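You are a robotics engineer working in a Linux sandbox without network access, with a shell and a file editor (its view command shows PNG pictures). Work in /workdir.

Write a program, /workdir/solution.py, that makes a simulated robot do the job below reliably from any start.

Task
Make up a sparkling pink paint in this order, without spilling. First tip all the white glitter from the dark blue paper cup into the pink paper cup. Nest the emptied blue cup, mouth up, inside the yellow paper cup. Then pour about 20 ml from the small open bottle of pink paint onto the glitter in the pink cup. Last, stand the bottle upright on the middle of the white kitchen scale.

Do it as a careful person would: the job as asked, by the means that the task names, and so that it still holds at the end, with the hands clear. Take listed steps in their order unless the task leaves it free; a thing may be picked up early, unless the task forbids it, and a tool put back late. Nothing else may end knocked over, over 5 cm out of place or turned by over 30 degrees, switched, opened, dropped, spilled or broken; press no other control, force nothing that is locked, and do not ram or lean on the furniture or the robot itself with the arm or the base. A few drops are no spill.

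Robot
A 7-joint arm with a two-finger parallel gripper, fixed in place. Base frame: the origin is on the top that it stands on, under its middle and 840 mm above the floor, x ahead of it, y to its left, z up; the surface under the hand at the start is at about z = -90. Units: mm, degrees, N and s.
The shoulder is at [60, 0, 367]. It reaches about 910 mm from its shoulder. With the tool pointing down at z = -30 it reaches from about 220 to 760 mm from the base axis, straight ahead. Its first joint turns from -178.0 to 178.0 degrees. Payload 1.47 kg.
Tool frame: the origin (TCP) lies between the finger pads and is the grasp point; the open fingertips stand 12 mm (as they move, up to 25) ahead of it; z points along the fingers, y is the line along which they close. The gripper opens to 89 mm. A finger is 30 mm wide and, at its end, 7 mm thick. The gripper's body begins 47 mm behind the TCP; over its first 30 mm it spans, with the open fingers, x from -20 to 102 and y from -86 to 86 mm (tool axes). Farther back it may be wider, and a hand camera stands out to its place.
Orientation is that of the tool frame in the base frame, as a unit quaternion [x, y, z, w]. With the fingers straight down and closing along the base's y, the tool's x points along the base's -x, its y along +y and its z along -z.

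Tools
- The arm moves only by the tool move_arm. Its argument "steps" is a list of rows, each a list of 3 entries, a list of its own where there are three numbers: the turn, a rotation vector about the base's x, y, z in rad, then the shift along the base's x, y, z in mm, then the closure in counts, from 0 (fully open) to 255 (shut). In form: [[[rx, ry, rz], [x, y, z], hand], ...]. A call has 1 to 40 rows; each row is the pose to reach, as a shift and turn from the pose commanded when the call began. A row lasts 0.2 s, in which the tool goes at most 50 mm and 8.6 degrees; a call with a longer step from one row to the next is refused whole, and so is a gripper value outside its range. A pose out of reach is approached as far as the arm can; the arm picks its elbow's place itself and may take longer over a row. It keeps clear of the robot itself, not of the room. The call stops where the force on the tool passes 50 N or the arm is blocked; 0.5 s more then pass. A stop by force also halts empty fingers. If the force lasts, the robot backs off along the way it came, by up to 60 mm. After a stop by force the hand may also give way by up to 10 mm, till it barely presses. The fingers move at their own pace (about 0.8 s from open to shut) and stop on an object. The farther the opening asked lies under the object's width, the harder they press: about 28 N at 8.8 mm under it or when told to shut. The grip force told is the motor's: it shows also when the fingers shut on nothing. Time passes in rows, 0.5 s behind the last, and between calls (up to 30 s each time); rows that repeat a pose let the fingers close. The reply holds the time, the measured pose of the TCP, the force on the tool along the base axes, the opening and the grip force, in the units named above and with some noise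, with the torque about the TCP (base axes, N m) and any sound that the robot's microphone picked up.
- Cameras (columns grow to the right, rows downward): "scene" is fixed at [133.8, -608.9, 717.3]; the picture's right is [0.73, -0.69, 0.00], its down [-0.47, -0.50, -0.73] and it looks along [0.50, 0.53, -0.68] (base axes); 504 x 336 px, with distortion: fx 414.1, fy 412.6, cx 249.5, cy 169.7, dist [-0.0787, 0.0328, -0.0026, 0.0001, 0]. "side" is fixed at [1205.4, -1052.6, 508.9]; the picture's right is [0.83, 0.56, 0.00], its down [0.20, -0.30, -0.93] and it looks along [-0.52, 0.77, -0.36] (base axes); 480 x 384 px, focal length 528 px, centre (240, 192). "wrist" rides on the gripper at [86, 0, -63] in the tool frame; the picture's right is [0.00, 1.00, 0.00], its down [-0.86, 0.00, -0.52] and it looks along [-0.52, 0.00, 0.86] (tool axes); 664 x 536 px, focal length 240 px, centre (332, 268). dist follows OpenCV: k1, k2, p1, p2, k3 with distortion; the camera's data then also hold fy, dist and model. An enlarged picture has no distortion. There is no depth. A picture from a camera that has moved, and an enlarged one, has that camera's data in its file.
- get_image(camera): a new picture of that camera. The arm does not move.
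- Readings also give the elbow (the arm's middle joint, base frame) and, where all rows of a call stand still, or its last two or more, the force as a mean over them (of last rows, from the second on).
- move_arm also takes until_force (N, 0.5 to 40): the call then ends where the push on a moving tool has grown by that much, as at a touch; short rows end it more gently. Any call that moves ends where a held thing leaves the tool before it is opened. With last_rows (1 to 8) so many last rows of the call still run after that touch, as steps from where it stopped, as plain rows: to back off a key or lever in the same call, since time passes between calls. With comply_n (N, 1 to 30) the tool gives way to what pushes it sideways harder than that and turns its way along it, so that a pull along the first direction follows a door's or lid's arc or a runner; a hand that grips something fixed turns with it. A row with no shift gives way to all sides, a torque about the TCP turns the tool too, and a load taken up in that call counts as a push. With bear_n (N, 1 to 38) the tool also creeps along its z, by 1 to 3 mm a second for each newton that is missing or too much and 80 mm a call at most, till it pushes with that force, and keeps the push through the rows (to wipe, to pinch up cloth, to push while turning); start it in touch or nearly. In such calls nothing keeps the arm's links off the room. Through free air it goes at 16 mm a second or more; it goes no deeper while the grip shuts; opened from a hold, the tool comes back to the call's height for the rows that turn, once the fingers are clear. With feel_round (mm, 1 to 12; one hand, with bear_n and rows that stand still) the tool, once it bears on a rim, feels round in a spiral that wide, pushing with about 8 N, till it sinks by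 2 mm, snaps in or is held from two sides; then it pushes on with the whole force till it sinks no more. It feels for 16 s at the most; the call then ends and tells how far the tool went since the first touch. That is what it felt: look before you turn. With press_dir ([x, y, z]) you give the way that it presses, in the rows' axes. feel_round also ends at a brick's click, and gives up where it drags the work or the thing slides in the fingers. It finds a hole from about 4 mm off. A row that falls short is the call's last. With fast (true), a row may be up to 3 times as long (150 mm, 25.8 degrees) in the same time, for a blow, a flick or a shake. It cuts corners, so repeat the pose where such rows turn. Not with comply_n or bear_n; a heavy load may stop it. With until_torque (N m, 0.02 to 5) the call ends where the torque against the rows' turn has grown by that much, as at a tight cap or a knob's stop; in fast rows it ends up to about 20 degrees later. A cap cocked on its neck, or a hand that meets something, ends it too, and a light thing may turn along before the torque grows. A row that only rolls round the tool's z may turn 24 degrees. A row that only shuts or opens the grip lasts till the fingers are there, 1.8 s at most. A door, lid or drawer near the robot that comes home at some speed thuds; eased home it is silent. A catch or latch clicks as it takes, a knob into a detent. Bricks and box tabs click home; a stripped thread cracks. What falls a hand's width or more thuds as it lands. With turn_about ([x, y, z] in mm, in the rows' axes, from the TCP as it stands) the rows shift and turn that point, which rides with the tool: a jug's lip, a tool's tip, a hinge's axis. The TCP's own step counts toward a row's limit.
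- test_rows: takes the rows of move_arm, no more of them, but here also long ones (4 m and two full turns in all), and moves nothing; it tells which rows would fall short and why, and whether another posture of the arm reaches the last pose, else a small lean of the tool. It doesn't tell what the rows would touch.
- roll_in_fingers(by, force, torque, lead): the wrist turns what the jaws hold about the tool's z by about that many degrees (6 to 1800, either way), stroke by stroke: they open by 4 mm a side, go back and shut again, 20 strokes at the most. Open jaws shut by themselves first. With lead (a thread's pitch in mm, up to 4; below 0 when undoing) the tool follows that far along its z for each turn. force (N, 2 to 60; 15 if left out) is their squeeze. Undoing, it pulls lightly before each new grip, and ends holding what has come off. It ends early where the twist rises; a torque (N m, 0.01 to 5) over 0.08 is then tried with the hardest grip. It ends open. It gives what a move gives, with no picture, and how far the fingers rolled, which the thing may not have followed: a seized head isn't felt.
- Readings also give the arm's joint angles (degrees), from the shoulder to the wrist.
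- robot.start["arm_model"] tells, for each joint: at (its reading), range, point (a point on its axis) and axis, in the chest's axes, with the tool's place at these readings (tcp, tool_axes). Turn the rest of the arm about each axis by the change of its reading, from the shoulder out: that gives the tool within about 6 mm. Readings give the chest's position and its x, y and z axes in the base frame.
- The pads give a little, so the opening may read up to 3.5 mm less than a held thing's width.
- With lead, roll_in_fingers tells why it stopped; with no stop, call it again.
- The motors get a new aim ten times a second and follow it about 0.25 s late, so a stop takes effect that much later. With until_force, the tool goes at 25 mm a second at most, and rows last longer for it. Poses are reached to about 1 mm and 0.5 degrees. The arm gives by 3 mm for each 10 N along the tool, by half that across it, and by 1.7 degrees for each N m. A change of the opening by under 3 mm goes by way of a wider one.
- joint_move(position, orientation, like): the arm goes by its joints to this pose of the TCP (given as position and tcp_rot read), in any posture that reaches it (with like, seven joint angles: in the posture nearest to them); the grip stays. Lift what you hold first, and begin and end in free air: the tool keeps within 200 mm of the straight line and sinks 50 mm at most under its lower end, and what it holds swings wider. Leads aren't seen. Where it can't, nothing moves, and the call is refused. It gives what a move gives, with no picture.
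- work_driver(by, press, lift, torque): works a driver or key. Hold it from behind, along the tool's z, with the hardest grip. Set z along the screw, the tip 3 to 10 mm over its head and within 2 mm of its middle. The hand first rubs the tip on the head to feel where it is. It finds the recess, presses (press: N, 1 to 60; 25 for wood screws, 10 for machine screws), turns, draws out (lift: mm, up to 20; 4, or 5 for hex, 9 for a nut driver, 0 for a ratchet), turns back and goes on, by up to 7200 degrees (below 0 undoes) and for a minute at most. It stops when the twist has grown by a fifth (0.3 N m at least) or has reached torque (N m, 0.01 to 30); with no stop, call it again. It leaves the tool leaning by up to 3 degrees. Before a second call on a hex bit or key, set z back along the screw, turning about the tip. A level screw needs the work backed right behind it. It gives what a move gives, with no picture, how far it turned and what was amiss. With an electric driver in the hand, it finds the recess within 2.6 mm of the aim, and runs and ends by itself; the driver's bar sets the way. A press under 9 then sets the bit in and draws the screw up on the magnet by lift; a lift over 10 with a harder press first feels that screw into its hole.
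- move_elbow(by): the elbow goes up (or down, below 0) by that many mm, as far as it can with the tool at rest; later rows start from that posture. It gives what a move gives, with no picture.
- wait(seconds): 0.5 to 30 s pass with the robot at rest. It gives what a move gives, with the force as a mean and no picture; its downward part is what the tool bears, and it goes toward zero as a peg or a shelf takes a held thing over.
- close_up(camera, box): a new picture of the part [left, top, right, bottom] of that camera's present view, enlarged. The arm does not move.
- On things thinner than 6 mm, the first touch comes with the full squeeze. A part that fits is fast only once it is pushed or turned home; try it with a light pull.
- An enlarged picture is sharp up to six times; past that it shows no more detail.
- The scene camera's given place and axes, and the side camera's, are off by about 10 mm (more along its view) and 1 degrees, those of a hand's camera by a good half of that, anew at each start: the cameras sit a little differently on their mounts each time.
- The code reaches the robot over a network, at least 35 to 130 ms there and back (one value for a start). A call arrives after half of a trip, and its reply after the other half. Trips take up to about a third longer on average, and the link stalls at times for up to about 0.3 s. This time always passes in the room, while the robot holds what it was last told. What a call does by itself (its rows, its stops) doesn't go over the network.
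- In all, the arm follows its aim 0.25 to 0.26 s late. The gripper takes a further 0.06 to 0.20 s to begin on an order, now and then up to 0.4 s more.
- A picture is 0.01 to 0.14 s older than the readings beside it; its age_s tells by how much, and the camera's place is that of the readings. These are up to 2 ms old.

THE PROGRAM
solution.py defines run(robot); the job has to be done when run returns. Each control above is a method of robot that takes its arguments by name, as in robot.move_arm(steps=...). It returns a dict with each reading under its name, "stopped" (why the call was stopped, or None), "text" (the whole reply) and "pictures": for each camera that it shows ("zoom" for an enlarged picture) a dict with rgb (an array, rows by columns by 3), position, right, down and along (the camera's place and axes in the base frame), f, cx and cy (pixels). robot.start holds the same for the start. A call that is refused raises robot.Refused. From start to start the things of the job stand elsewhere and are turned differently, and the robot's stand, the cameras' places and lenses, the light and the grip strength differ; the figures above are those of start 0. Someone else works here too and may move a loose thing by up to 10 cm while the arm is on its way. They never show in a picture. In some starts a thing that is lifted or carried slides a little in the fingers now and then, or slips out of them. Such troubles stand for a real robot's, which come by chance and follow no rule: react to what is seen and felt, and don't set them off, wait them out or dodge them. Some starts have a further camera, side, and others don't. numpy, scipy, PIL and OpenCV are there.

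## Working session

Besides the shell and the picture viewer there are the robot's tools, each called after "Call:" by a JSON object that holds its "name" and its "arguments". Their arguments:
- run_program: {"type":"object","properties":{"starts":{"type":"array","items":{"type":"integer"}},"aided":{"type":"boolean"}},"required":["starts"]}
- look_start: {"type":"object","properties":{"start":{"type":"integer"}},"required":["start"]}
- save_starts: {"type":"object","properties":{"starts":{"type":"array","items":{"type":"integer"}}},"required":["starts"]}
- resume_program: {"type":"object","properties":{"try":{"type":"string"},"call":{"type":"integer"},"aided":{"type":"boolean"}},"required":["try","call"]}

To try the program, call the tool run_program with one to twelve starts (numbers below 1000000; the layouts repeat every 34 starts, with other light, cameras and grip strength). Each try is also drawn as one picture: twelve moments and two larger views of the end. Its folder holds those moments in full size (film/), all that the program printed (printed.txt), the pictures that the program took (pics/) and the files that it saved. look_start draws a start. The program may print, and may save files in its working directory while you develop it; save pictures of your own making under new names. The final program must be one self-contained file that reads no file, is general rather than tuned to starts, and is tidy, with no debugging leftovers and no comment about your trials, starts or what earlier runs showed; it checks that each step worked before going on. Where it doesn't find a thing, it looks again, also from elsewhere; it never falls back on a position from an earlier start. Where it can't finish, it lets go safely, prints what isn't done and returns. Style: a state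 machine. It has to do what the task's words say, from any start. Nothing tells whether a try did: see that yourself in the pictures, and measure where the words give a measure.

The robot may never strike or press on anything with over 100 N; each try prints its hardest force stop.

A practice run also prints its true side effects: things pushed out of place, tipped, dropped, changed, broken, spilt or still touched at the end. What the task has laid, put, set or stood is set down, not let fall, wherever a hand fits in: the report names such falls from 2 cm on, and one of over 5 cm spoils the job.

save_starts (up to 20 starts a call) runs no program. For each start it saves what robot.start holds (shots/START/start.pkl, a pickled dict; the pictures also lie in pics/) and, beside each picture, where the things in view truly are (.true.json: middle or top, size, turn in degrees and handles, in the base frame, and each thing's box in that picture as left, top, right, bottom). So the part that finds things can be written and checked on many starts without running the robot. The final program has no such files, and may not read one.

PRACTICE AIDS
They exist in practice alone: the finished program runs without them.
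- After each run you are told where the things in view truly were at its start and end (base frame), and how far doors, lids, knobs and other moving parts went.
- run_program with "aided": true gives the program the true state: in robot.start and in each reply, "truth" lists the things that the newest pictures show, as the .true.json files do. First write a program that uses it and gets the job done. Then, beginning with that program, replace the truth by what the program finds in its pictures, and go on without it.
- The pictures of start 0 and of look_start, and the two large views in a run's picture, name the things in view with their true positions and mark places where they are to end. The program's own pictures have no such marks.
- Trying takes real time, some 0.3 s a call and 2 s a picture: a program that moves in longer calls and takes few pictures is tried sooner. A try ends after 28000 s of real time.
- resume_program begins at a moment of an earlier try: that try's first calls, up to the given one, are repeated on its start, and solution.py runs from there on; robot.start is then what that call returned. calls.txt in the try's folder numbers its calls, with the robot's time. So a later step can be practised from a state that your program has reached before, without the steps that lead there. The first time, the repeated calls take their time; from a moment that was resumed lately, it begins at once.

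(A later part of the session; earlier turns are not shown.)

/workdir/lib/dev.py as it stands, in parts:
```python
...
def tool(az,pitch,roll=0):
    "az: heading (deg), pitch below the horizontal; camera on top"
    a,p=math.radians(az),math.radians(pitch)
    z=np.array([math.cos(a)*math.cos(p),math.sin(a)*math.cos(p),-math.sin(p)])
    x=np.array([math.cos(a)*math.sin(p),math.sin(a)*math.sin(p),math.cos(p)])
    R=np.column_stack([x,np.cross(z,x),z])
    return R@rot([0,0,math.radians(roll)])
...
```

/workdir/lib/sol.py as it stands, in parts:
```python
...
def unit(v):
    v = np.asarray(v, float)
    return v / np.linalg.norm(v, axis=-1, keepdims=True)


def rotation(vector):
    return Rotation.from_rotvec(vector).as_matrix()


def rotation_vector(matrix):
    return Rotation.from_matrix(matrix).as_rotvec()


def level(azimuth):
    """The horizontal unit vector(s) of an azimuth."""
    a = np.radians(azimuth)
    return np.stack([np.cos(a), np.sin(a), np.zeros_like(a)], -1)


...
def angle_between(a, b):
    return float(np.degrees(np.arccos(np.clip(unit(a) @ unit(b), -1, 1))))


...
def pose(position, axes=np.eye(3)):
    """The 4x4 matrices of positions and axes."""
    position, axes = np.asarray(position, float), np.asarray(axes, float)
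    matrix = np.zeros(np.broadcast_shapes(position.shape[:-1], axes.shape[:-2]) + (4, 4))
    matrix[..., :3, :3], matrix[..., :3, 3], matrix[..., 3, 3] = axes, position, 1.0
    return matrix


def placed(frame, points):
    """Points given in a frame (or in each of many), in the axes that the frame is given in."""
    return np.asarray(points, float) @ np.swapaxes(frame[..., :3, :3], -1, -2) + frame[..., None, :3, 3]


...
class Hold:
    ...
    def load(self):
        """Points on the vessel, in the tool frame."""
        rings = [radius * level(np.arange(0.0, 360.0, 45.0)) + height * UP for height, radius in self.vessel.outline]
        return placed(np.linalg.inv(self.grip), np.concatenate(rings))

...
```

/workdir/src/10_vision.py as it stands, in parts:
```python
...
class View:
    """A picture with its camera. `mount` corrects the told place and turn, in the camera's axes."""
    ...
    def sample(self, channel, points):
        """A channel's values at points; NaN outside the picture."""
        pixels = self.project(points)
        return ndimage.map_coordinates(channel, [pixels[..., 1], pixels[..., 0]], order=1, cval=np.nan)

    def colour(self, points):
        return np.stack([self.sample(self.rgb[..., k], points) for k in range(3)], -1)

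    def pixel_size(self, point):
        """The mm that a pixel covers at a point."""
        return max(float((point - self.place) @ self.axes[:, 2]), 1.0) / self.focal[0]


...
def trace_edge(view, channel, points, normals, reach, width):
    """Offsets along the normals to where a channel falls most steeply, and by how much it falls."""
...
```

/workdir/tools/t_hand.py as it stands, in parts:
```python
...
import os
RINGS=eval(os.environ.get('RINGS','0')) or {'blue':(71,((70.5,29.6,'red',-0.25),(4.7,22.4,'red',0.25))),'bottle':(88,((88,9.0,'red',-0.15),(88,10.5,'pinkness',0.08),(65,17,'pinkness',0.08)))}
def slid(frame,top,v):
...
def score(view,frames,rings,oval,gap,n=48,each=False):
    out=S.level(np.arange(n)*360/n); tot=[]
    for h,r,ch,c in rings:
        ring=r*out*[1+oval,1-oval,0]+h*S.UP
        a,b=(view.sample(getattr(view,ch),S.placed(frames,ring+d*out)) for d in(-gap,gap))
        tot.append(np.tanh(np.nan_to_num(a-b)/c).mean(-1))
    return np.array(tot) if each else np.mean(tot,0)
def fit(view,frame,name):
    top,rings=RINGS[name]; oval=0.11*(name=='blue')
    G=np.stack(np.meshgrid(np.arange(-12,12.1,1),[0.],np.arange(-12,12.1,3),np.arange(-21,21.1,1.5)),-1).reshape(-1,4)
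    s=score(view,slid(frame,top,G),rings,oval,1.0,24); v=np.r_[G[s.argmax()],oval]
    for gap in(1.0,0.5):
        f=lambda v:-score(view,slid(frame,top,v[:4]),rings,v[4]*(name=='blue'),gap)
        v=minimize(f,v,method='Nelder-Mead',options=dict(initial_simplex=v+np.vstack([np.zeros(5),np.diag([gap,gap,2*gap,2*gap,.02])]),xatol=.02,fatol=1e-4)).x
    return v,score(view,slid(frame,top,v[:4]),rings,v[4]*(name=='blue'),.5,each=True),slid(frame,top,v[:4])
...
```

```bash
cd /workdir; sed -i 's/\[1+oval,1-oval,0\]/[1,1-oval,0]/; s/oval=0.11\*/oval=0.125*/; s/(70.5,29.6,/(70.5,29.9,/; s/(4.7,22.4,/(4.7,22.7,/' tools/t_hand.py; python3 tools/t_hand.py blue 020_start{2,7,9} 011_start{0,5,6} | grep -v -E '^  (33|36) '; python3 tools/t_hand.py bottle 020_start{1,2,7,9} 011_start{5,6}
```

```text
020_start2
  28 w49.8 [ 1.7  0.3 -2.6 -0.6] e0.135 s[78 81] err [-2.7 -0.4  4.2] t-0.4 (0)
  30 w49.8 [ 1.5 -0.3 -2.3 -0.2] e0.129 s[79 82] err [-2.1 -0.2  4.9] t-0.1 (0)
  39 w49.8 [ 1.3  0.  -3.1 -0.1] e0.149 s[80 95] err [-1.6  0.3  4.8] t-0.2 (0)
  41 w49.8 [ 0.7 -0.7 -3.8 -0.5] e0.135 s[78 97] err [-1.9  0.3  5.4] t-0.8 (0)
  43 w49.8 [ 0.9 -0.2 -3.4 -0.8] e0.148 s[78 71] err [-1.7  0.3  4.3] t0.1 (1)
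020_start7
  28 w49.6 [-0.3  0.  -4.1 -2.5] e0.154 s[55 69] err [-0.3 -1.4  4.6] t-2.3 (0)
  30 w49.6 [ 1.4 -0.5  0.4 -0.4] e0.170 s[65 68] err [-0.8 -0.8 -0.7] t-0.4 (0)
  38 w49.6 [ 0.9 -0.1  0.3 -2.6] e0.187 s[70 83] err [-1.1 -0.8 -0.6] t-0.6 (2)
  40 w49.6 [ 1.  -0.3  1.  -2.1] e0.194 s[61 98] err [-0.8 -0.8 -1.6] t0.0 (2)
  42 w49.6 [-2.8 -0.4 -4.4 -5.6] e0.179 s[28 89] err [ 1.1 -1.3  4.5] t-3.5 (2)
020_start9
  28 w49.3 [ 2.2 -1.5  1.4 -0.5] e0.187 s[83 64] err [-0.7  0.6 -2.1] t-0.3 (0)
  30 w49.3 [ 4.8 -1.1 -9.5  0.4] e0.128 s[59 62] err [-3.6 -0.2  9.3] t-0.4 (0)
  39 w49.3 [ 1.4 -2.4  2.8 -1. ] e0.215 s[80 75] err [-0.2  1.5 -3.3] t-1.0 (0)
  41 w49.3 [ 4.1  0.2 -5.4  1.9] e0.214 s[50 78] err [-1.5 -1.   4.9] t-2.0 (0)
  43 w49.3 [  4.6  -1.1 -10.7   0.9] e0.143 s[49 65] err [-2.8 -0.3 10.4] t-1.2 (0)
011_start0
  28 w52.2 [ 1.   0.5 -0.6  0. ] e0.108 s[71 72] err [-0.4 -0.6  1.4] t0.9 (1)
  30 w52.2 [ 0.4  0.7 -2.7 -0.3] e0.081 s[91 60] err [ 0.7 -0.8  3.2] t0.7 (1)
  39 w52.2 [ 1.1  0.6 -1.6 -0.3] e0.123 s[60 95] err [-0.6 -0.6  2. ] t0.6 (1)
  41 w52.2 [ 1.   1.1 -0.3 -0.2] e0.147 s[64 98] err [ 0.  -1.   0.8] t0.7 (1)
  43 w52.2 [ 1.2  1.  -0.2 -0.6] e0.140 s[64 96] err [-0.  -1.1  0.1] t0.3 (1)
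011_start5
  28 w51.4 [-1.2  0.9 -5.2 -2.3] e0.118 s[61 63] err [0.3 0.4 4.6] t-2.2 (0)
  30 w51.4 [0.9 0.7 1.  0.1] e0.158 s[86 70] err [-0.6 -0.4 -1.5] t-0.2 (0)
  39 w51.4 [-0.8 -0.8  2.1 -6.7] e0.185 s[63 53] err [-0.8  0.5 -2.6] t0.2 (7)
  41 w51.4 [-0.5  0.5  2.6 -6.4] e0.170 s[84 49] err [-1.4 -1.4 -2.9] t0.6 (7)
  43 w51.4 [-1.5 -0.7 -1.8 -7.1] e0.118 s[48 96] err [-0.6  0.8  2. ] t0.0 (7)
011_start6
  28 w51.9 [ 1.7 -0.5 -3.4 -0.4] e0.078 s[82 69] err [-0.8  0.6  3.5] t-0.4 (0)
  30 w51.9 [ 0.9 -0.6  2.4 -1.2] e0.141 s[68 84] err [-0.8 -0.2 -3. ] t-1.2 (0)
  39 w51.9 [ 1.  -0.4 -1.4 -0.4] e0.108 s[83 70] err [0.1 0.4 1.7] t-0.3 (0)
  41 w51.9 [-0.8 -0.3  1.8 -1.3] e0.148 s[72 82] err [ 1.2  0.4 -2.1] t-1.5 (0)
  43 w51.9 [ 1.1 -0.9 -1.2  0.1] e0.113 s[81 72] err [0.1 0.6 1. ] t-0.3 (0)
020_start1
  68 w33.3 [0.9 0.8 3.2 2.1] e-0.014 s[99 45 92] err [ 0.2 -1.1 -2.9] t-2.1 (0)
  70 w33.3 [-1.1  1.1 -0.9 -0.1] e-0.027 s[60 67 82] err [ 0.8 -1.3  1.5] t-0.1 (0)
  73 w33.3 [-0.5  1.7  0.1 -0.1] e-0.024 s[73 65 79] err [-0.1 -2.   0.2] t0.1 (55)
  76 w33.3 [-0.5  1.6 -0.5  0.5] e-0.029 s[83 64 74] err [ 0.8 -1.6  0.8] t-0.4 (55)
  80 w33.3 [-0.4  0.8  0.1 -0.2] e-0.030 s[95 52 87] err [-0.  -1.2  0.4] t-0.3 (0)
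  83 w33.3 [-0.9  1.8 -0.8  0.6] e-0.023 s[75 58 81] err [ 1.4 -2.3  1.6] t-0.8 (0)
  85 w33.3 [0.1 1.1 2.  2.3] e-0.027 s[89 54 89] err [ 0.8 -1.2 -2.2] t-2.2 (0)
020_start2
  68 w33.0 [1.6 1.6 2.  0.7] e-0.005 s[98 46 90] err [-1.7 -1.4  0. ] t-0.7 (0)
  70 w33.0 [ 1.1  1.1 -0.  -0.2] e-0.019 s[99 43 96] err [-1.4 -0.4  1. ] t-0.1 (0)
  73 w33.0 [-0.7  0.4 -3.2 -0.6] e0.024 s[55 79 70] err [ 0.6 -0.6  4.6] t0.6 (55)
  76 w33.0 [-0.1  0.3 -1.7 -1.2] e0.059 s[77 57 70] err [-1.3 -1.   2.5] t1.2 (55)
  80 w33.0 [ 1.1 -0.1 -0.5  0.4] e0.074 s[89 35 94] err [-0.9  0.6  1.6] t-0.4 (0)
  83 w33.0 [ 1.  -0.4  0.3  0.5] e0.022 s[99 56 87] err [-1.2  0.3  0.5] t-0.4 (0)
  85 w33.0 [ 1.5 -0.  -0.   1. ] e0.056 s[97 53 81] err [-0.7  0.5  0.7] t-1.1 (0)
020_start7
  67 w33.3 [ 0.3 -0.5  3.3  1.4] e-0.012 s[99 49 93] err [ 0.7  0.2 -3.5] t-1.5 (0)
  69 w32.6 [ 0.4  1.2  1.3 -0.3] e0.603 s[99 41 86] err [-0.5 -0.9 -1.1] t-0.2 (0)
  72 w32.4 [-0.3  0.  -0.7 -0.6] e-0.001 s[58 70 78] err [0.2 0.1 0.8] t-0.3 (54)
  75 w31.7 [-0.3 -0.2 -0.  -1.2] e-0.063 s[68 65 66] err [-0.7  0.2  0.3] t0.9 (55)
  79 w31.7 [0.3 0.9 1.2 0.9] e0.035 s[96 44 89] err [-0.3 -1.6 -2.1] t-0.9 (0)
  82 w31.7 [ 0.4  0.2  1.7 -0.7] e-0.014 s[99 51 73] err [-1.9  0.  -2.8] t-0.6 (0)
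  84 w31.7 [0.6 0.5 2.  4.4] e-0.047 s[99 40 79] err [ 0.2 -0.2 -2.7] t-0.3 (4)
020_start9
  68 w32.7 [2.1 0.7 3.8 2.3] e-0.051 s[99 42 92] err [-1.   0.2 -4.7] t-2.4 (0)
  70 w32.7 [ 1.5 -0.9  2.5  2.6] e-0.049 s[96 40 90] err [ 0.1  0.7 -3.3] t-2.6 (0)
  73 w32.7 [0.3 1.8 0.  2.3] e-0.071 s[81 52 80] err [ 0.4 -1.4 -1.2] t-2.1 (55)
  76 w32.7 [0.5 1.9 0.6 2.2] e-0.111 s[88 40 80] err [-0.3 -1.6 -1.7] t-1.7 (55)
  80 w32.7 [1.3 0.4 2.5 2. ] e0.024 s[93 38 81] err [-0.2  1.2 -3.8] t-2.0 (0)
  83 w32.7 [-0.5  0.1 -0.8 -0.5] e-0.093 s[88 50 56] err [-0.7 -0.2 -0. ] t-0.3 (0)
  85 w32.7 [-1.8  0.  -2.   1.1] e-0.013 s[62 47 64] err [2.1 0.4 1.2] t-0.9 (0)
011_start5
  68 w33.3 [ 1.  -0.8 -0.6  1.9] e0.067 s[94 17 85] err [-0.3  1.   0. ] t-1.9 (0)
  70 w33.3 [1.  0.3 0.7 1. ] e0.084 s[94 13 90] err [-1.1  0.6 -1.8] t-1.1 (0)
  73 w33.3 [-1.1 -0.6 -4.1 -1.6] e0.123 s[92 69 74] err [-1.3  1.1  3.6] t1.5 (55)
  76 w33.3 [-0.3 -0.5 -8.6  4. ] e-0.037 s[98 61 39] err [2.7 0.8 7.3] t-4.0 (55)
  80 w33.3 [0.2 0.8 1.2 0.4] e0.053 s[94 16 86] err [-1.1  0.4 -2.3] t-0.5 (0)
  83 w33.3 [ 0.3  0.5 -1.9 -1. ] e0.022 s[98 31 79] err [-1.4 -0.   0.8] t-1.2 (0)
  85 w33.3 [ 0.3  0.1 -2.   0.4] e0.062 s[92 33 76] err [-1.  -0.2  0.9] t-0.8 (0)
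011_start6
  68 w33.2 [ 1.8 -1.4  4.   2.5] e0.032 s[92 45 90] err [-0.3  0.1 -4.3] t-2.5 (0)
  70 w33.2 [ 0.2 -1.7  1.2  0.4] e-0.034 s[99 41 91] err [-0.9  0.3 -1.7] t-0.3 (0)
  73 w33.2 [-0.6 -0.   0.3 -0.7] e0.008 s[72 70 81] err [-0.5 -0.9 -1.1] t0.7 (55)
  76 w33.2 [-0.4 -0.1 -0.2  1.2] e-0.009 s[78 66 77] err [ 0.6 -1.7 -0.1] t-1.0 (55)
  80 w33.2 [ 0.8 -1.9  2.7  1.5] e0.011 s[99 42 89] err [ 0.   1.  -3.2] t-1.5 (0)
  83 w33.2 [ 0.3 -1.5  3.   2.1] e-0.024 s[99 49 88] err [ 0.5  1.  -4. ] t-1.8 (0)
  85 w33.2 [-0.3 -0.5  0.8 -0.6] e-0.004 s[93 44 59] err [-0.3  0.1 -1.6] t-0.7 (0)
```

```bash
cd /workdir; cat > tools/t_ring.py <<'EOF'
import sys,pickle,time; sys.path.insert(0,'/workdir/lib')
import numpy as np, sol as S, cv2
from scipy.spatial.transform import Rotation as R
import matplotlib; matplotlib.use('Agg'); import matplotlib.pyplot as plt
EOF
python3 -c "import matplotlib" 2>&1; cat > tools/t_ring.py <<'EOF'
import sys,pickle,time; sys.path.insert(0,'/workdir/lib')
import numpy as np, sol as S, cv2
from scipy.spatial.transform import Rotation as R
rows=[]
for run in sys.argv[1:]:
    P=[p for p in pickle.load(open(f'runs/{run}/pics.pkl','rb')) if p['grip'] and p['cam']=='wrist' and p['grip'][0]=='bottle']
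    row=[]
    for p in [P[k] for k in(0,1,2,4,5,6)]:
        name,grip=p['grip']; L=p['last']; tool=S.pose(L['position'],R.from_quat(L['tcp_rot']).as_matrix()); ves=tool@np.linalg.inv(grip)
        view=S.View(p['pic'],p['mount']); out=S.level(np.arange(-90,270,1.2)); blk=[]
        for h,rs in((88,np.arange(13,6,-0.05)),(65,np.arange(20,14,-0.05))):
            pts=S.placed(ves,(rs[:,None,None]*out+h*S.UP).reshape(-1,3)); im=view.colour(pts).reshape(len(rs),-1,3)
            im=(255*(np.nan_to_num(im)/255)**.6).astype(np.uint8).copy()
            for r in range(7,20): 
                k=np.abs(rs-r).argmin()
                if abs(rs[k]-r)<.03: im[k,::12]=(0,255,0); cv2.putText(im,str(r),(0,k+3),0,.3,(255,255,0))
            blk.append(im)
        row.append(np.pad(np.vstack(blk),((0,5),(0,5),(0,0))))
    rows.append(np.hstack(row))
cv2.imwrite('view/s.png',np.vstack(rows)[...,::-1])
EOF
python3 tools/t_ring.py 020_start{1,2,7,9} 011_start{5,6}
```

```text
Traceback (most recent call last):
  File "<string>", line 1, in <module>
    import matplotlib
ModuleNotFoundError: No module named 'matplotlib'
```

View /workdir/view/s.png

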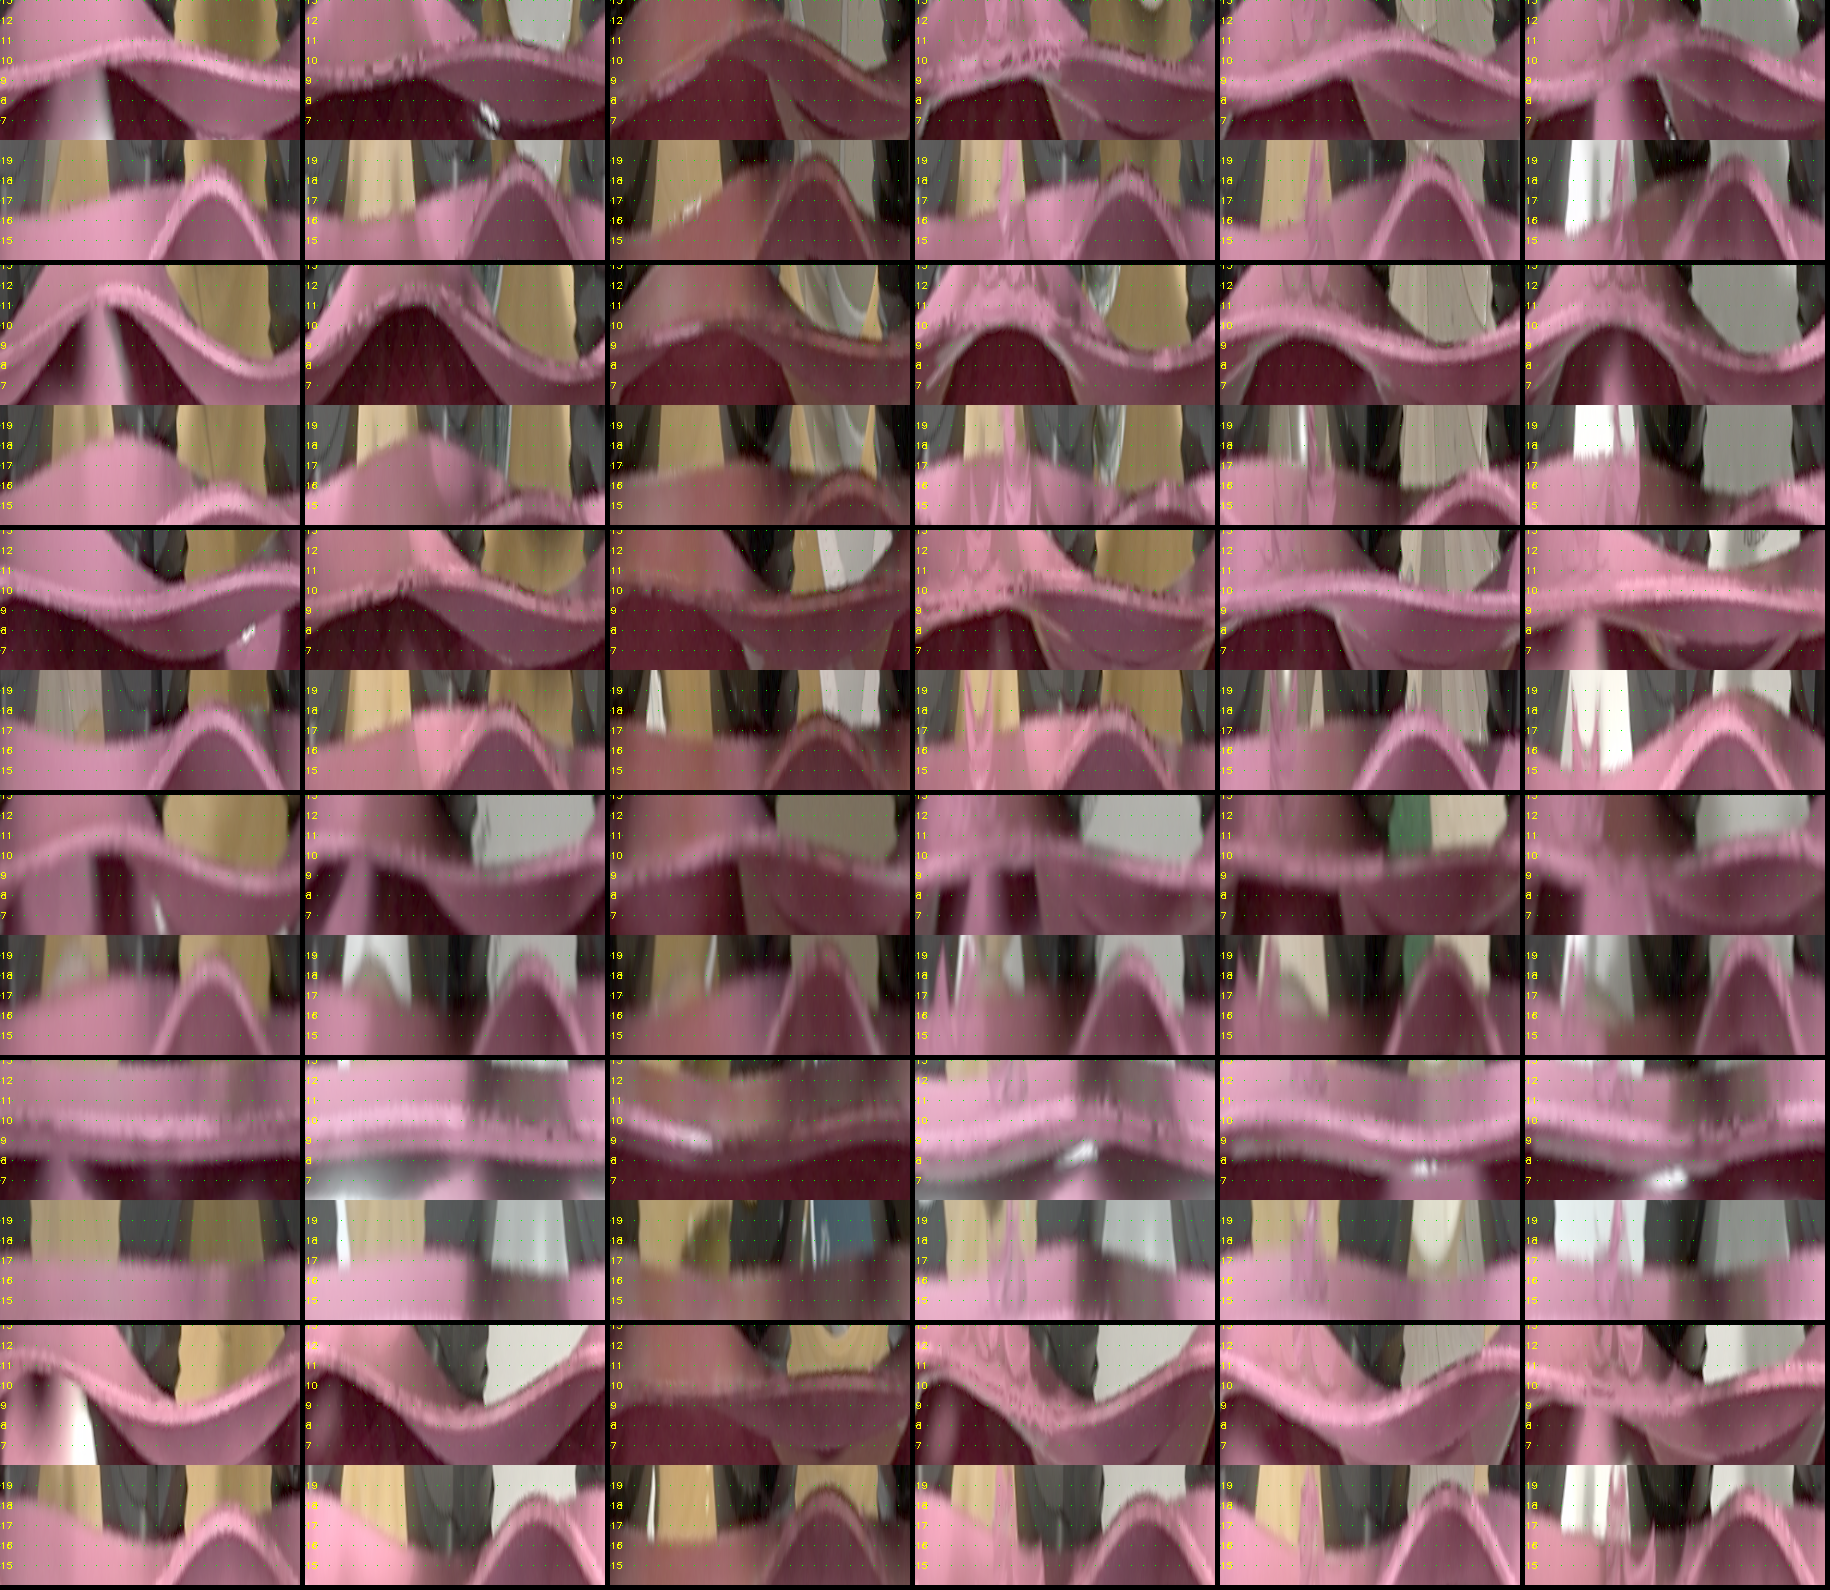

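```bash
cd /workdir; cat > /tmp/a.py <<'EOF'
import sys,pickle; sys.path.insert(0,'/workdir/lib')
import numpy as np, sol as S
from scipy.spatial.transform import Rotation as R
np.set_printoptions(precision=2,suppress=True,linewidth=200)
for run in ('020_start2','011_start6'):
    P=[p for p in pickle.load(open(f'runs/{run}/pics.pkl','rb')) if p['cam']=='wrist']; rel=[]
    for p in P:
        L=p['last']; tool=S.pose(L['position'],R.from_quat(L['tcp_rot']).as_matrix()); v=S.View(p['pic'])
        m=np.linalg.inv(tool)@S.pose(v.place,v.axes); rel.append(np.r_[m[:3,3],np.degrees(S.rotation_vector(m[:3,:3]@np.array([[0,1,0],[-.857,0,-.515],[-.515,0,.857]])))])
    rel=np.array(rel); print(run,rel.mean(0),rel.std(0)); print(rel[-12:]); print({k:v for k,v in P[-1]['pic'].items() if k!='rgb'},L['tcp_rot'],L['position'])
EOF
python3 /tmp/a.py
```

```text
020_start2 [ 86.45   0.17 -62.72  -0.05  -0.13   0.07] [0.36 0.43 0.29 0.08 0.06 0.04]
[[ 86.37  -0.1  -62.35  -0.13  -0.11   0.12]
 [ 86.11  -0.14 -62.92   0.03  -0.16   0.07]
 [ 86.75  -0.73 -62.66   0.05  -0.17   0.09]
 [ 86.65  -0.73 -62.53   0.03  -0.09   0.11]
 [ 85.67   0.07 -63.02  -0.08  -0.14   0.09]
 [ 85.51   0.17 -62.84   0.01  -0.21   0.01]
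 [ 86.59   0.23 -62.66  -0.06  -0.11   0.03]
 [ 86.16   0.86 -62.68   0.03  -0.22   0.08]
 [ 86.39   0.34 -62.34  -0.02  -0.17  -0.03]
 [ 86.21   1.01 -63.09  -0.12  -0.1    0.01]
 [ 86.8    0.49 -62.69  -0.07  -0.15   0.12]
 [ 86.6   -0.34 -62.89  -0.11  -0.16   0.11]]
{'position': array([413.9, -79.1, 183.2]), 'right': array([-0.73, -0.68, -0.  ]), 'down': array([-0.68,  0.73, -0.08]), 'along': array([ 0.05, -0.05, -1.  ]), 'f': 240.4, 'cx': 332.0, 'cy': 268.0, 'age_s': 0.114} [0.873, -0.381, 0.28, 0.121] [390.7, -54.3, 81.7]
011_start6 [ 86.12   0.74 -63.14  -0.    -0.14  -0.02] [0.44 0.47 0.28 0.05 0.05 0.06]
[[ 85.83  -0.03 -63.48   0.05  -0.15  -0.11]
 [ 85.56   0.73 -63.23  -0.06  -0.11   0.02]
 [ 86.05   1.11 -63.31   0.05  -0.13   0.03]
 [ 86.32   0.86 -62.87   0.04  -0.21  -0.01]
 [ 86.21   0.67 -63.25  -0.05  -0.15  -0.02]
 [ 86.24   1.01 -62.91  -0.01  -0.1   -0.04]
 [ 86.25   0.23 -62.9   -0.01  -0.17  -0.11]
 [ 86.09   0.7  -63.41  -0.1   -0.13   0.06]
 [ 86.33   0.74 -62.9    0.04  -0.13  -0.01]
 [ 86.48   0.96 -63.07   0.07  -0.07  -0.02]
 [ 86.71   0.97 -62.89  -0.01  -0.22   0.02]
 [ 86.66   0.97 -62.81  -0.02  -0.22   0.02]]
{'position': array([400.3, 118. , 173.3]), 'right': array([-0.43, -0.9 , -0.  ]), 'down': array([-0.9 ,  0.43, -0.07]), 'along': array([ 0.06, -0.03, -1.  ]), 'f': 240.4, 'cx': 332.0, 'cy': 268.0, 'age_s': 0.037} [0.93, -0.21, 0.294, 0.066] [369.3, 133.9, 72.1]
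```

```bash
cd /workdir; cat > tools/t_hand2.py <<'EOF'
import sys,pickle,time,os; sys.path.insert(0,'/workdir/lib')
import numpy as np, sol as S, cv2
from scipy.spatial.transform import Rotation as R
from scipy.optimize import least_squares
np.set_printoptions(precision=1,suppress=True,linewidth=200)
CAM=S.pose(S.CAMERA,np.column_stack([[0,1,0],S.unit([-.857,0,-.515]),S.unit([-.515,0,.857])]))
RINGS={'blue':(71,.14,((70.5,29.9,'red',-0.15),(4.7,22.7,'red',0.15))),'bottle':(88,0,((88,9.3,'red',-0.1),(65,17,'pinkness',0.06)))}
PRIOR=np.array(eval(os.environ.get('PRIOR','[5,2,2.5,8,.04]')))
def slid(frame,top,v):
    v=np.asarray(v,float)
    return frame@S.pose(v[...,:3]+top*S.UP,S.rotation(np.radians(v[...,3,None])*[0,1,0]))@S.pose(-top*S.UP)
def fit(view,frame,name):
    top,oval,rings=RINGS[name]; out=S.level(np.arange(0,360,7.5))
    G=np.stack(np.meshgrid(np.arange(-12,12.1,1),[0.],np.arange(-12,12.1,3),np.arange(-21,21.1,1.5)),-1).reshape(-1,4); frames=slid(frame,top,G); s=0
    for h,r,ch,c in rings:
        a,b=(view.sample(getattr(view,ch),S.placed(frames,(r+d)*out[::2]*[1,1-oval,0]+h*S.UP)) for d in(-1.,1.))
        s=s+np.tanh(np.nan_to_num(a-b)/c/2).mean(-1)
    s=s-0.01*np.sum((G/PRIOR[:4])**2,1)
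    v=np.r_[G[s.argmax()],0]
    for reach in(3.0,1.5,1.0):
        fr=slid(frame,top,v[:4]); found=[]
        for h,r,ch,c in rings:
            pts=S.placed(fr,r*out*[1,1-oval-v[4]*(oval>0),0]+h*S.UP); nor=out@fr[:3,:3].T
            off,st=S.trace_edge(view,np.sign(c)*getattr(view,ch),pts,nor,reach,2.2*view.pixel_size(pts[0]))
            found.append((pts+off[:,None]*nor)[st>abs(c)])
        def misfit(v):
            inv=np.linalg.inv(slid(frame,top,v[:4])); eye=S.placed(inv,[view.place])[0]; res=[]
            for (h,r,*_),pts in zip(rings,found):
                ray=S.placed(inv,pts)-eye; q=(eye+ray*((h-eye[2])/ray[:,2:]))[:,:2]
                res.append((np.linalg.norm(q/[1,1-oval-v[4]*(oval>0)],axis=1)-r)/(eye[2]-h)*240)
            return res
        v=least_squares(lambda v:np.r_[np.concatenate(misfit(v)),v/PRIOR*W],v,loss='cauchy',f_scale=.7,x_scale=PRIOR).x
    return v,np.array([(np.abs(m)<1.2).sum()/48 for m in misfit(v)]),slid(frame,top,v[:4])
W=float(os.environ.get('W',1))
if __name__=='__main__':
  which=sys.argv[1]; E=[]; verbose=os.environ.get('V')
  for run in sys.argv[2:]:
    P=pickle.load(open(f'runs/{run}/pics.pkl','rb')); o=[]
    for p in P:
        if not p['grip'] or p['cam']!='wrist' or not p['truth'] or p['grip'][0]!=which: continue
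        name,grip=p['grip']; view=S.View(p['pic'],p['mount']); view.red=np.log(view.rgb[...,0]+10)
        ves=S.pose(view.told_place,view.told_axes)@np.linalg.inv(CAM)@np.linalg.inv(grip)
        t0=time.time(); v,s,fr=fit(view,ves,name)
        mid=S.placed(fr,[[0,0,35.5 if name=='blue' else 44]])[0]
        T=[t for t in p['truth'] if t['name']==('paper cup' if name=='blue' else 'paint bottle')]
        t=min(T,key=lambda t:np.linalg.norm(t['centre']-mid))
        o.append(f"{p['n']}:{v[0]:.1f},{v[2]:.0f},{v[3]:.1f}({t['tilt']:.0f})s{int(s[0]*10)}{int(s[1]*10)}")
        E.append([*(t['centre']-mid)@ves[:3,:3],t['tilt']-S.angle_between(fr[:3,2],S.UP),t['tilt'],*s])
    print(run[4:],*o)
  E=np.array(E)
  for m in(E[:,4]<20,E[:,4]>=20): print('mean',E[m].mean(0),'sd',E[m].std(0),'max',np.abs(E[m]).max(0),'min share',E[m,5:].min(0)*100)
EOF
for w in blue bottle; do python3 tools/t_hand2.py $w 020_start{1,2,3,4,7,9} 011_start{0,5,6} 019_start{6,40,74}; done
```

```text
start1 28:2.5,-3,-0.6(1)s76 30:2.5,-3,-0.3(0)s79 33:1.8,1,-1.4(60)s66 36:2.6,-4,0.0(130)s75 39:2.6,-3,-0.3(1)s79 41:2.6,-2,-0.2(1)s78 43:2.6,-3,-0.4(1)s66
start2 28:0.8,-4,-0.8(0)s67 30:0.7,-4,-0.8(0)s68 33:-0.4,-1,-1.3(60)s65 36:1.2,-5,-0.2(130)s48 39:0.9,-4,-0.4(0)s69 41:-0.5,-1,-1.4(0)s59 43:0.9,-4,-0.5(1)s68
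start3 28:2.9,1,0.6(0)s48 30:0.8,1,-1.3(0)s47 33:0.6,1,-2.2(60)s53 36:1.4,-1,-0.7(130)s55 38:2.5,-1,0.2(0)s39 40:2.4,-2,0.3(0)s410 42:2.2,-1,-0.0(0)s39
start4 28:-1.9,12,0.2(0)s47 30:-1.9,9,-0.0(0)s56 33:2.3,4,1.6(60)s44 36:5.0,-7,3.3(130)s55 39:-1.5,9,0.2(0)s68 41:-1.5,10,0.2(0)s49 43:-2.5,10,-0.6(0)s410
start7 28:2.2,0,-0.3(0)s37 30:0.8,-2,-1.5(0)s56 33:2.1,1,-0.3(60)s55 36:1.1,-2,-2.0(129)s48 38:0.6,-1,-2.7(2)s58 40:0.6,-1,-2.6(2)s310 42:-0.2,1,-3.2(2)s38
start9 28:2.0,-0,-0.2(0)s55 30:1.0,3,-0.8(0)s48 33:0.6,4,-0.5(60)s62 36:0.8,3,-0.3(130)s64 39:1.5,2,-0.5(0)s48 41:1.8,1,-0.3(0)s57 43:6.1,-14,0.7(0)s54
start0 28:0.9,-3,-0.7(1)s95 30:0.7,-3,-1.1(1)s95 33:-0.2,1,-1.8(59)s55 36:1.0,-4,-0.3(129)s85 39:0.8,-3,-0.9(1)s96 41:0.9,-3,-0.6(1)s85 43:0.9,-3,-0.6(1)s85
start5 28:0.9,1,-0.3(0)s46 30:0.8,1,-0.2(0)s49 33:-1.5,4,-3.4(59)s64 36:-1.9,3,-6.1(126)s73 39:-0.5,3,-5.7(7)s48 41:-0.7,2,-6.0(7)s48 43:-0.7,2,-6.0(7)s410
start6 28:1.6,-3,-0.8(0)s87 30:1.6,-3,-0.6(0)s88 33:0.2,1,-2.4(60)s65 36:0.5,0,-1.3(130)s49 39:1.7,-2,-0.5(0)s87 41:0.6,1,-1.2(0)s58 43:1.7,-2,-0.3(0)s87
start6
start40
start74
mean [-0.4 -0.3  1.4 -0.2  0.8  0.6  0.8] sd [1.  0.7 3.  0.7 1.8 0.2 0.1] max [ 3.8  1.6 13.7  1.6  7.   0.9  1. ] min share [31.2 45.8]
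mean [-0.7 -0.6  0.9  0.4 94.6  0.6  0.6] sd [ 1.5  0.7  5.1  1.3 34.8  0.1  0.2] max [  4.6   2.   16.8   3.2 130.    0.9   0.9] min share [43.8 29.2]
start1 68:0.3,1,1.2(0)s86 70:0.2,0,1.3(0)s86 73:0.5,1,2.2(55)s76 76:-0.4,-0,0.3(55)s55 80:-0.3,-1,0.2(0)s84 83:-0.2,-0,0.5(0)s93 85:0.1,-0,1.5(0)s75
start2 68:0.8,-0,0.9(0)s75 70:0.7,-1,1.1(0)s77 73:0.6,-1,0.6(55)s65 76:0.1,-2,-0.5(55)s66 80:0.4,-2,0.4(0)s66 83:0.3,-2,-0.0(0)s84 85:0.3,-3,0.1(0)s84
start3 67:1.2,1,2.5(0)s64 69:0.6,-0,1.5(0)s84 72:1.0,0,2.2(55)s85 75:0.1,-2,0.4(55)s73 79:1.3,1,2.6(0)s66 82:0.4,-1,0.1(0)s84 84:1.0,0,2.5(0)s65
start4 68:-2.5,3,-0.7(0)s93 70:-3.3,9,-0.8(0)s66 73:-1.1,9,4.2(55)s47 76:-3.4,8,-1.1(55)s74 80:-3.0,10,-0.6(0)s56 83:-3.6,7,-3.0(0)s73 85:-3.5,8,-1.3(0)s75
start7 67:1.0,-0,0.0(0)s84 69:0.4,-0,0.6(0)s85 72:0.5,4,0.1(54)s64 75:-0.0,2,-0.8(55)s56 79:0.2,-1,-0.2(0)s83 82:0.1,-1,-0.5(0)s83 84:1.1,-1,3.9(4)s75
start9 68:-0.2,0,0.4(0)s93 70:-0.3,-0,0.7(0)s75 73:-0.3,-0,0.7(55)s93 76:-0.7,-1,-0.1(55)s82 80:-0.6,-1,0.2(0)s83 83:-0.5,1,0.7(0)s75 85:-0.5,-1,0.8(0)s73
start0 68:1.0,1,1.0(0)s95 70:1.0,0,0.6(0)s96 73:1.0,0,1.3(55)s94 76:0.4,-1,0.2(55)s95 80:0.7,-0,0.1(0)s95 83:1.0,3,1.6(0)s73 85:0.9,1,-6.1(0)s73
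start5 68:0.7,-0,2.5(0)s37 70:0.4,-2,1.3(0)s46 73:0.1,-2,0.7(55)s67 76:-0.3,-15,5.5(55)s95 80:-0.0,-2,0.2(0)s45 83:-0.4,-1,-0.3(0)s95 85:0.4,-3,1.3(0)s85
start6 68:0.9,2,1.9(0)s74 70:2.8,-2,6.3(0)s45 73:0.9,2,2.4(55)s75 76:-0.1,2,0.2(55)s55 80:0.0,-0,-0.2(0)s83 83:0.2,0,0.3(0)s83 85:0.2,2,0.7(0)s46
start6 31:0.7,1,1.7(0)s75 33:0.2,-1,0.3(0)s94 36:0.4,1,1.5(55)s56 39:0.0,2,0.4(55)s66 43:0.1,-1,-0.3(0)s83 46:0.2,-1,-0.2(0)s82 48:0.2,-1,0.6(0)s83
start40 31:1.2,1,1.7(0)s67 33:-0.2,-0,0.3(0)s86 36:-0.0,0,1.0(55)s85 39:-0.3,-0,0.2(55)s45 43:-0.3,-1,-0.4(1)s85 46:-0.3,-1,-0.4(1)s85 54:0.4,-0,0.7(1)s76 57:0.4,-0,0.9(0)s96 59:0.4,-0,1.2(1)s76
start74 31:-0.4,-1,0.1(0)s56 33:-0.7,-1,-0.4(0)s76 35:-0.8,-2,-0.3(0)s66
mean [ 0.2 -0.2  0.2 -1.   0.1  0.8  0.5] sd [1.1 0.7 1.7 1.2 0.6 0.2 0.1] max [5.4 1.8 7.3 6.4 4.  1.  0.8] min share [33.3 29.2]
mean [ 0.5 -0.4  0.1 -1.1 55.   0.7  0.5] sd [1.1 0.8 3.4 1.4 0.2 0.2 0.1] max [ 4.1  2.2 13.4  5.5 55.   1.   0.8] min share [47.9 27.1]
```

```bash
cd /workdir; cat > /tmp/a.py <<'EOF'
import sys,pickle,glob; sys.path.insert(0,'/workdir/lib')
import numpy as np, sol as S
from scipy.spatial.transform import Rotation as R
np.set_printoptions(precision=1,suppress=True,linewidth=200)
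for f in sorted(glob.glob('shots/*/start.pkl'),key=lambda f:int(f.split('/')[1])):
    L=pickle.load(open(f,'rb')); tool=S.pose(L['position'],R.from_quat(L['tcp_rot']).as_matrix()); p=L['pictures']['wrist']; v=S.View(p)
    m=np.linalg.inv(tool)@S.pose(v.place,v.axes); print(f.split('/')[1],m[:3,3],round(np.degrees(np.arctan2(-m[0,2],m[2,2])),1),p['f'],p['rgb'].shape[:2],'dist' in p,end=' | ')
EOF
python3 /tmp/a.py; grep -h calibrate runs/020*/log.txt runs/011*/log.txt
```

```text
0 [ 86.3   0.7 -63.2] 31.1 240.4 (536, 664) False | 1 [ 86.8   0.4 -62.8] 31.2 240.4 (536, 664) False | 2 [ 85.7  -0.5 -62.9] 31.1 240.4 (536, 664) False | 3 [ 86.7   0.3 -62.9] 31.2 240.4 (536, 664) False | 4 [ 80.9   0.1 -53.2] 31.1 240.4 (536, 664) False | 5 [ 85.5   0.3 -63. ] 31.2 240.4 (536, 664) False | 6 [ 86.4  -1.  -63. ] 31.2 240.4 (536, 664) False | 7 [ 85.7   0.4 -63. ] 31.2 240.4 (536, 664) False | 8 [ 85.5   0.1 -63.1] 31.1 240.4 (536, 664) False | 9 [ 85.6  -0.6 -62.5] 31.3 240.4 (536, 664) False | 10 [ 85.8  -0.3 -63.3] 31.2 240.4 (536, 664) False | 11 [ 85.6   0.3 -63.1] 31.1 240.4 (536, 664) False | 12 [ 86.9  -0.1 -63.1] 31.1 240.4 (536, 664) False | 13 [ 90.5   0.3 -60.9] 31.1 240.4 (536, 664) False | 14 [ 85.9   0.2 -63.4] 31.1 240.4 (536, 664) False | 15 [ 86.7  -0.2 -63.2] 31.2 240.4 (536, 664) False | 16 [ 85.5   0.  -63. ] 31.1 240.4 (536, 664) False | 17 [ 85.9  -0.2 -62.9] 31.2 240.4 (536, 664) False | 18 [ 86.5  -0.6 -62.9] 31.0 240.4 (536, 664) False | 19 [ 86.5   0.5 -63. ] 31.1 240.4 (536, 664) False | 20 [ 86.5   0.6 -63.1] 31.1 240.4 (536, 664) False | 21 [ 86.7  -0.1 -62.9] 31.1 240.4 (536, 664) False | 22 [ 85.9  -0.8 -62.8] 31.0 240.4 (536, 664) False | 23 [ 86.1  -0.7 -63.1] 31.2 240.4 (536, 664) False |       [calibrate] [ 0.1 -2.3  0.2] [-0.1  0.4 -0.2]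 tz -90.4
      [calibrate] [-4.6  4.7  2.1] [ 0.6 -0.4 -0.2] tz -91.4
      [calibrate] [-2.1 -2.5  2.7] [ 0.1 -0.1 -0.2] tz -89.5
      [calibrate] [  1.9   4.4 -24.4] [-0.2 -0.5 -0.7] tz -90.3
      [calibrate] [4.8 1.1 0.7] [-0.2 -0.1 -0.4] tz -89.8
      [calibrate] [  2.1  -1.7 -14.5] [-0.2  0.3  0.2] tz -89.1
      [calibrate] [-10.2  -0.7 -10.4] [ 0.5  0.6 -0.5] tz -89.7
      [calibrate] [ 0.7 -3.7 -7.3] [ 0.5 -0.1 -0.4] tz -89.5
      [calibrate] [2.4 0.8 2.6] [0.4 0.1 0.3] tz -89.6
      [calibrate] [  2.9  -3.  -13. ] [-0.3  0.2  0.2] tz -91.3
```

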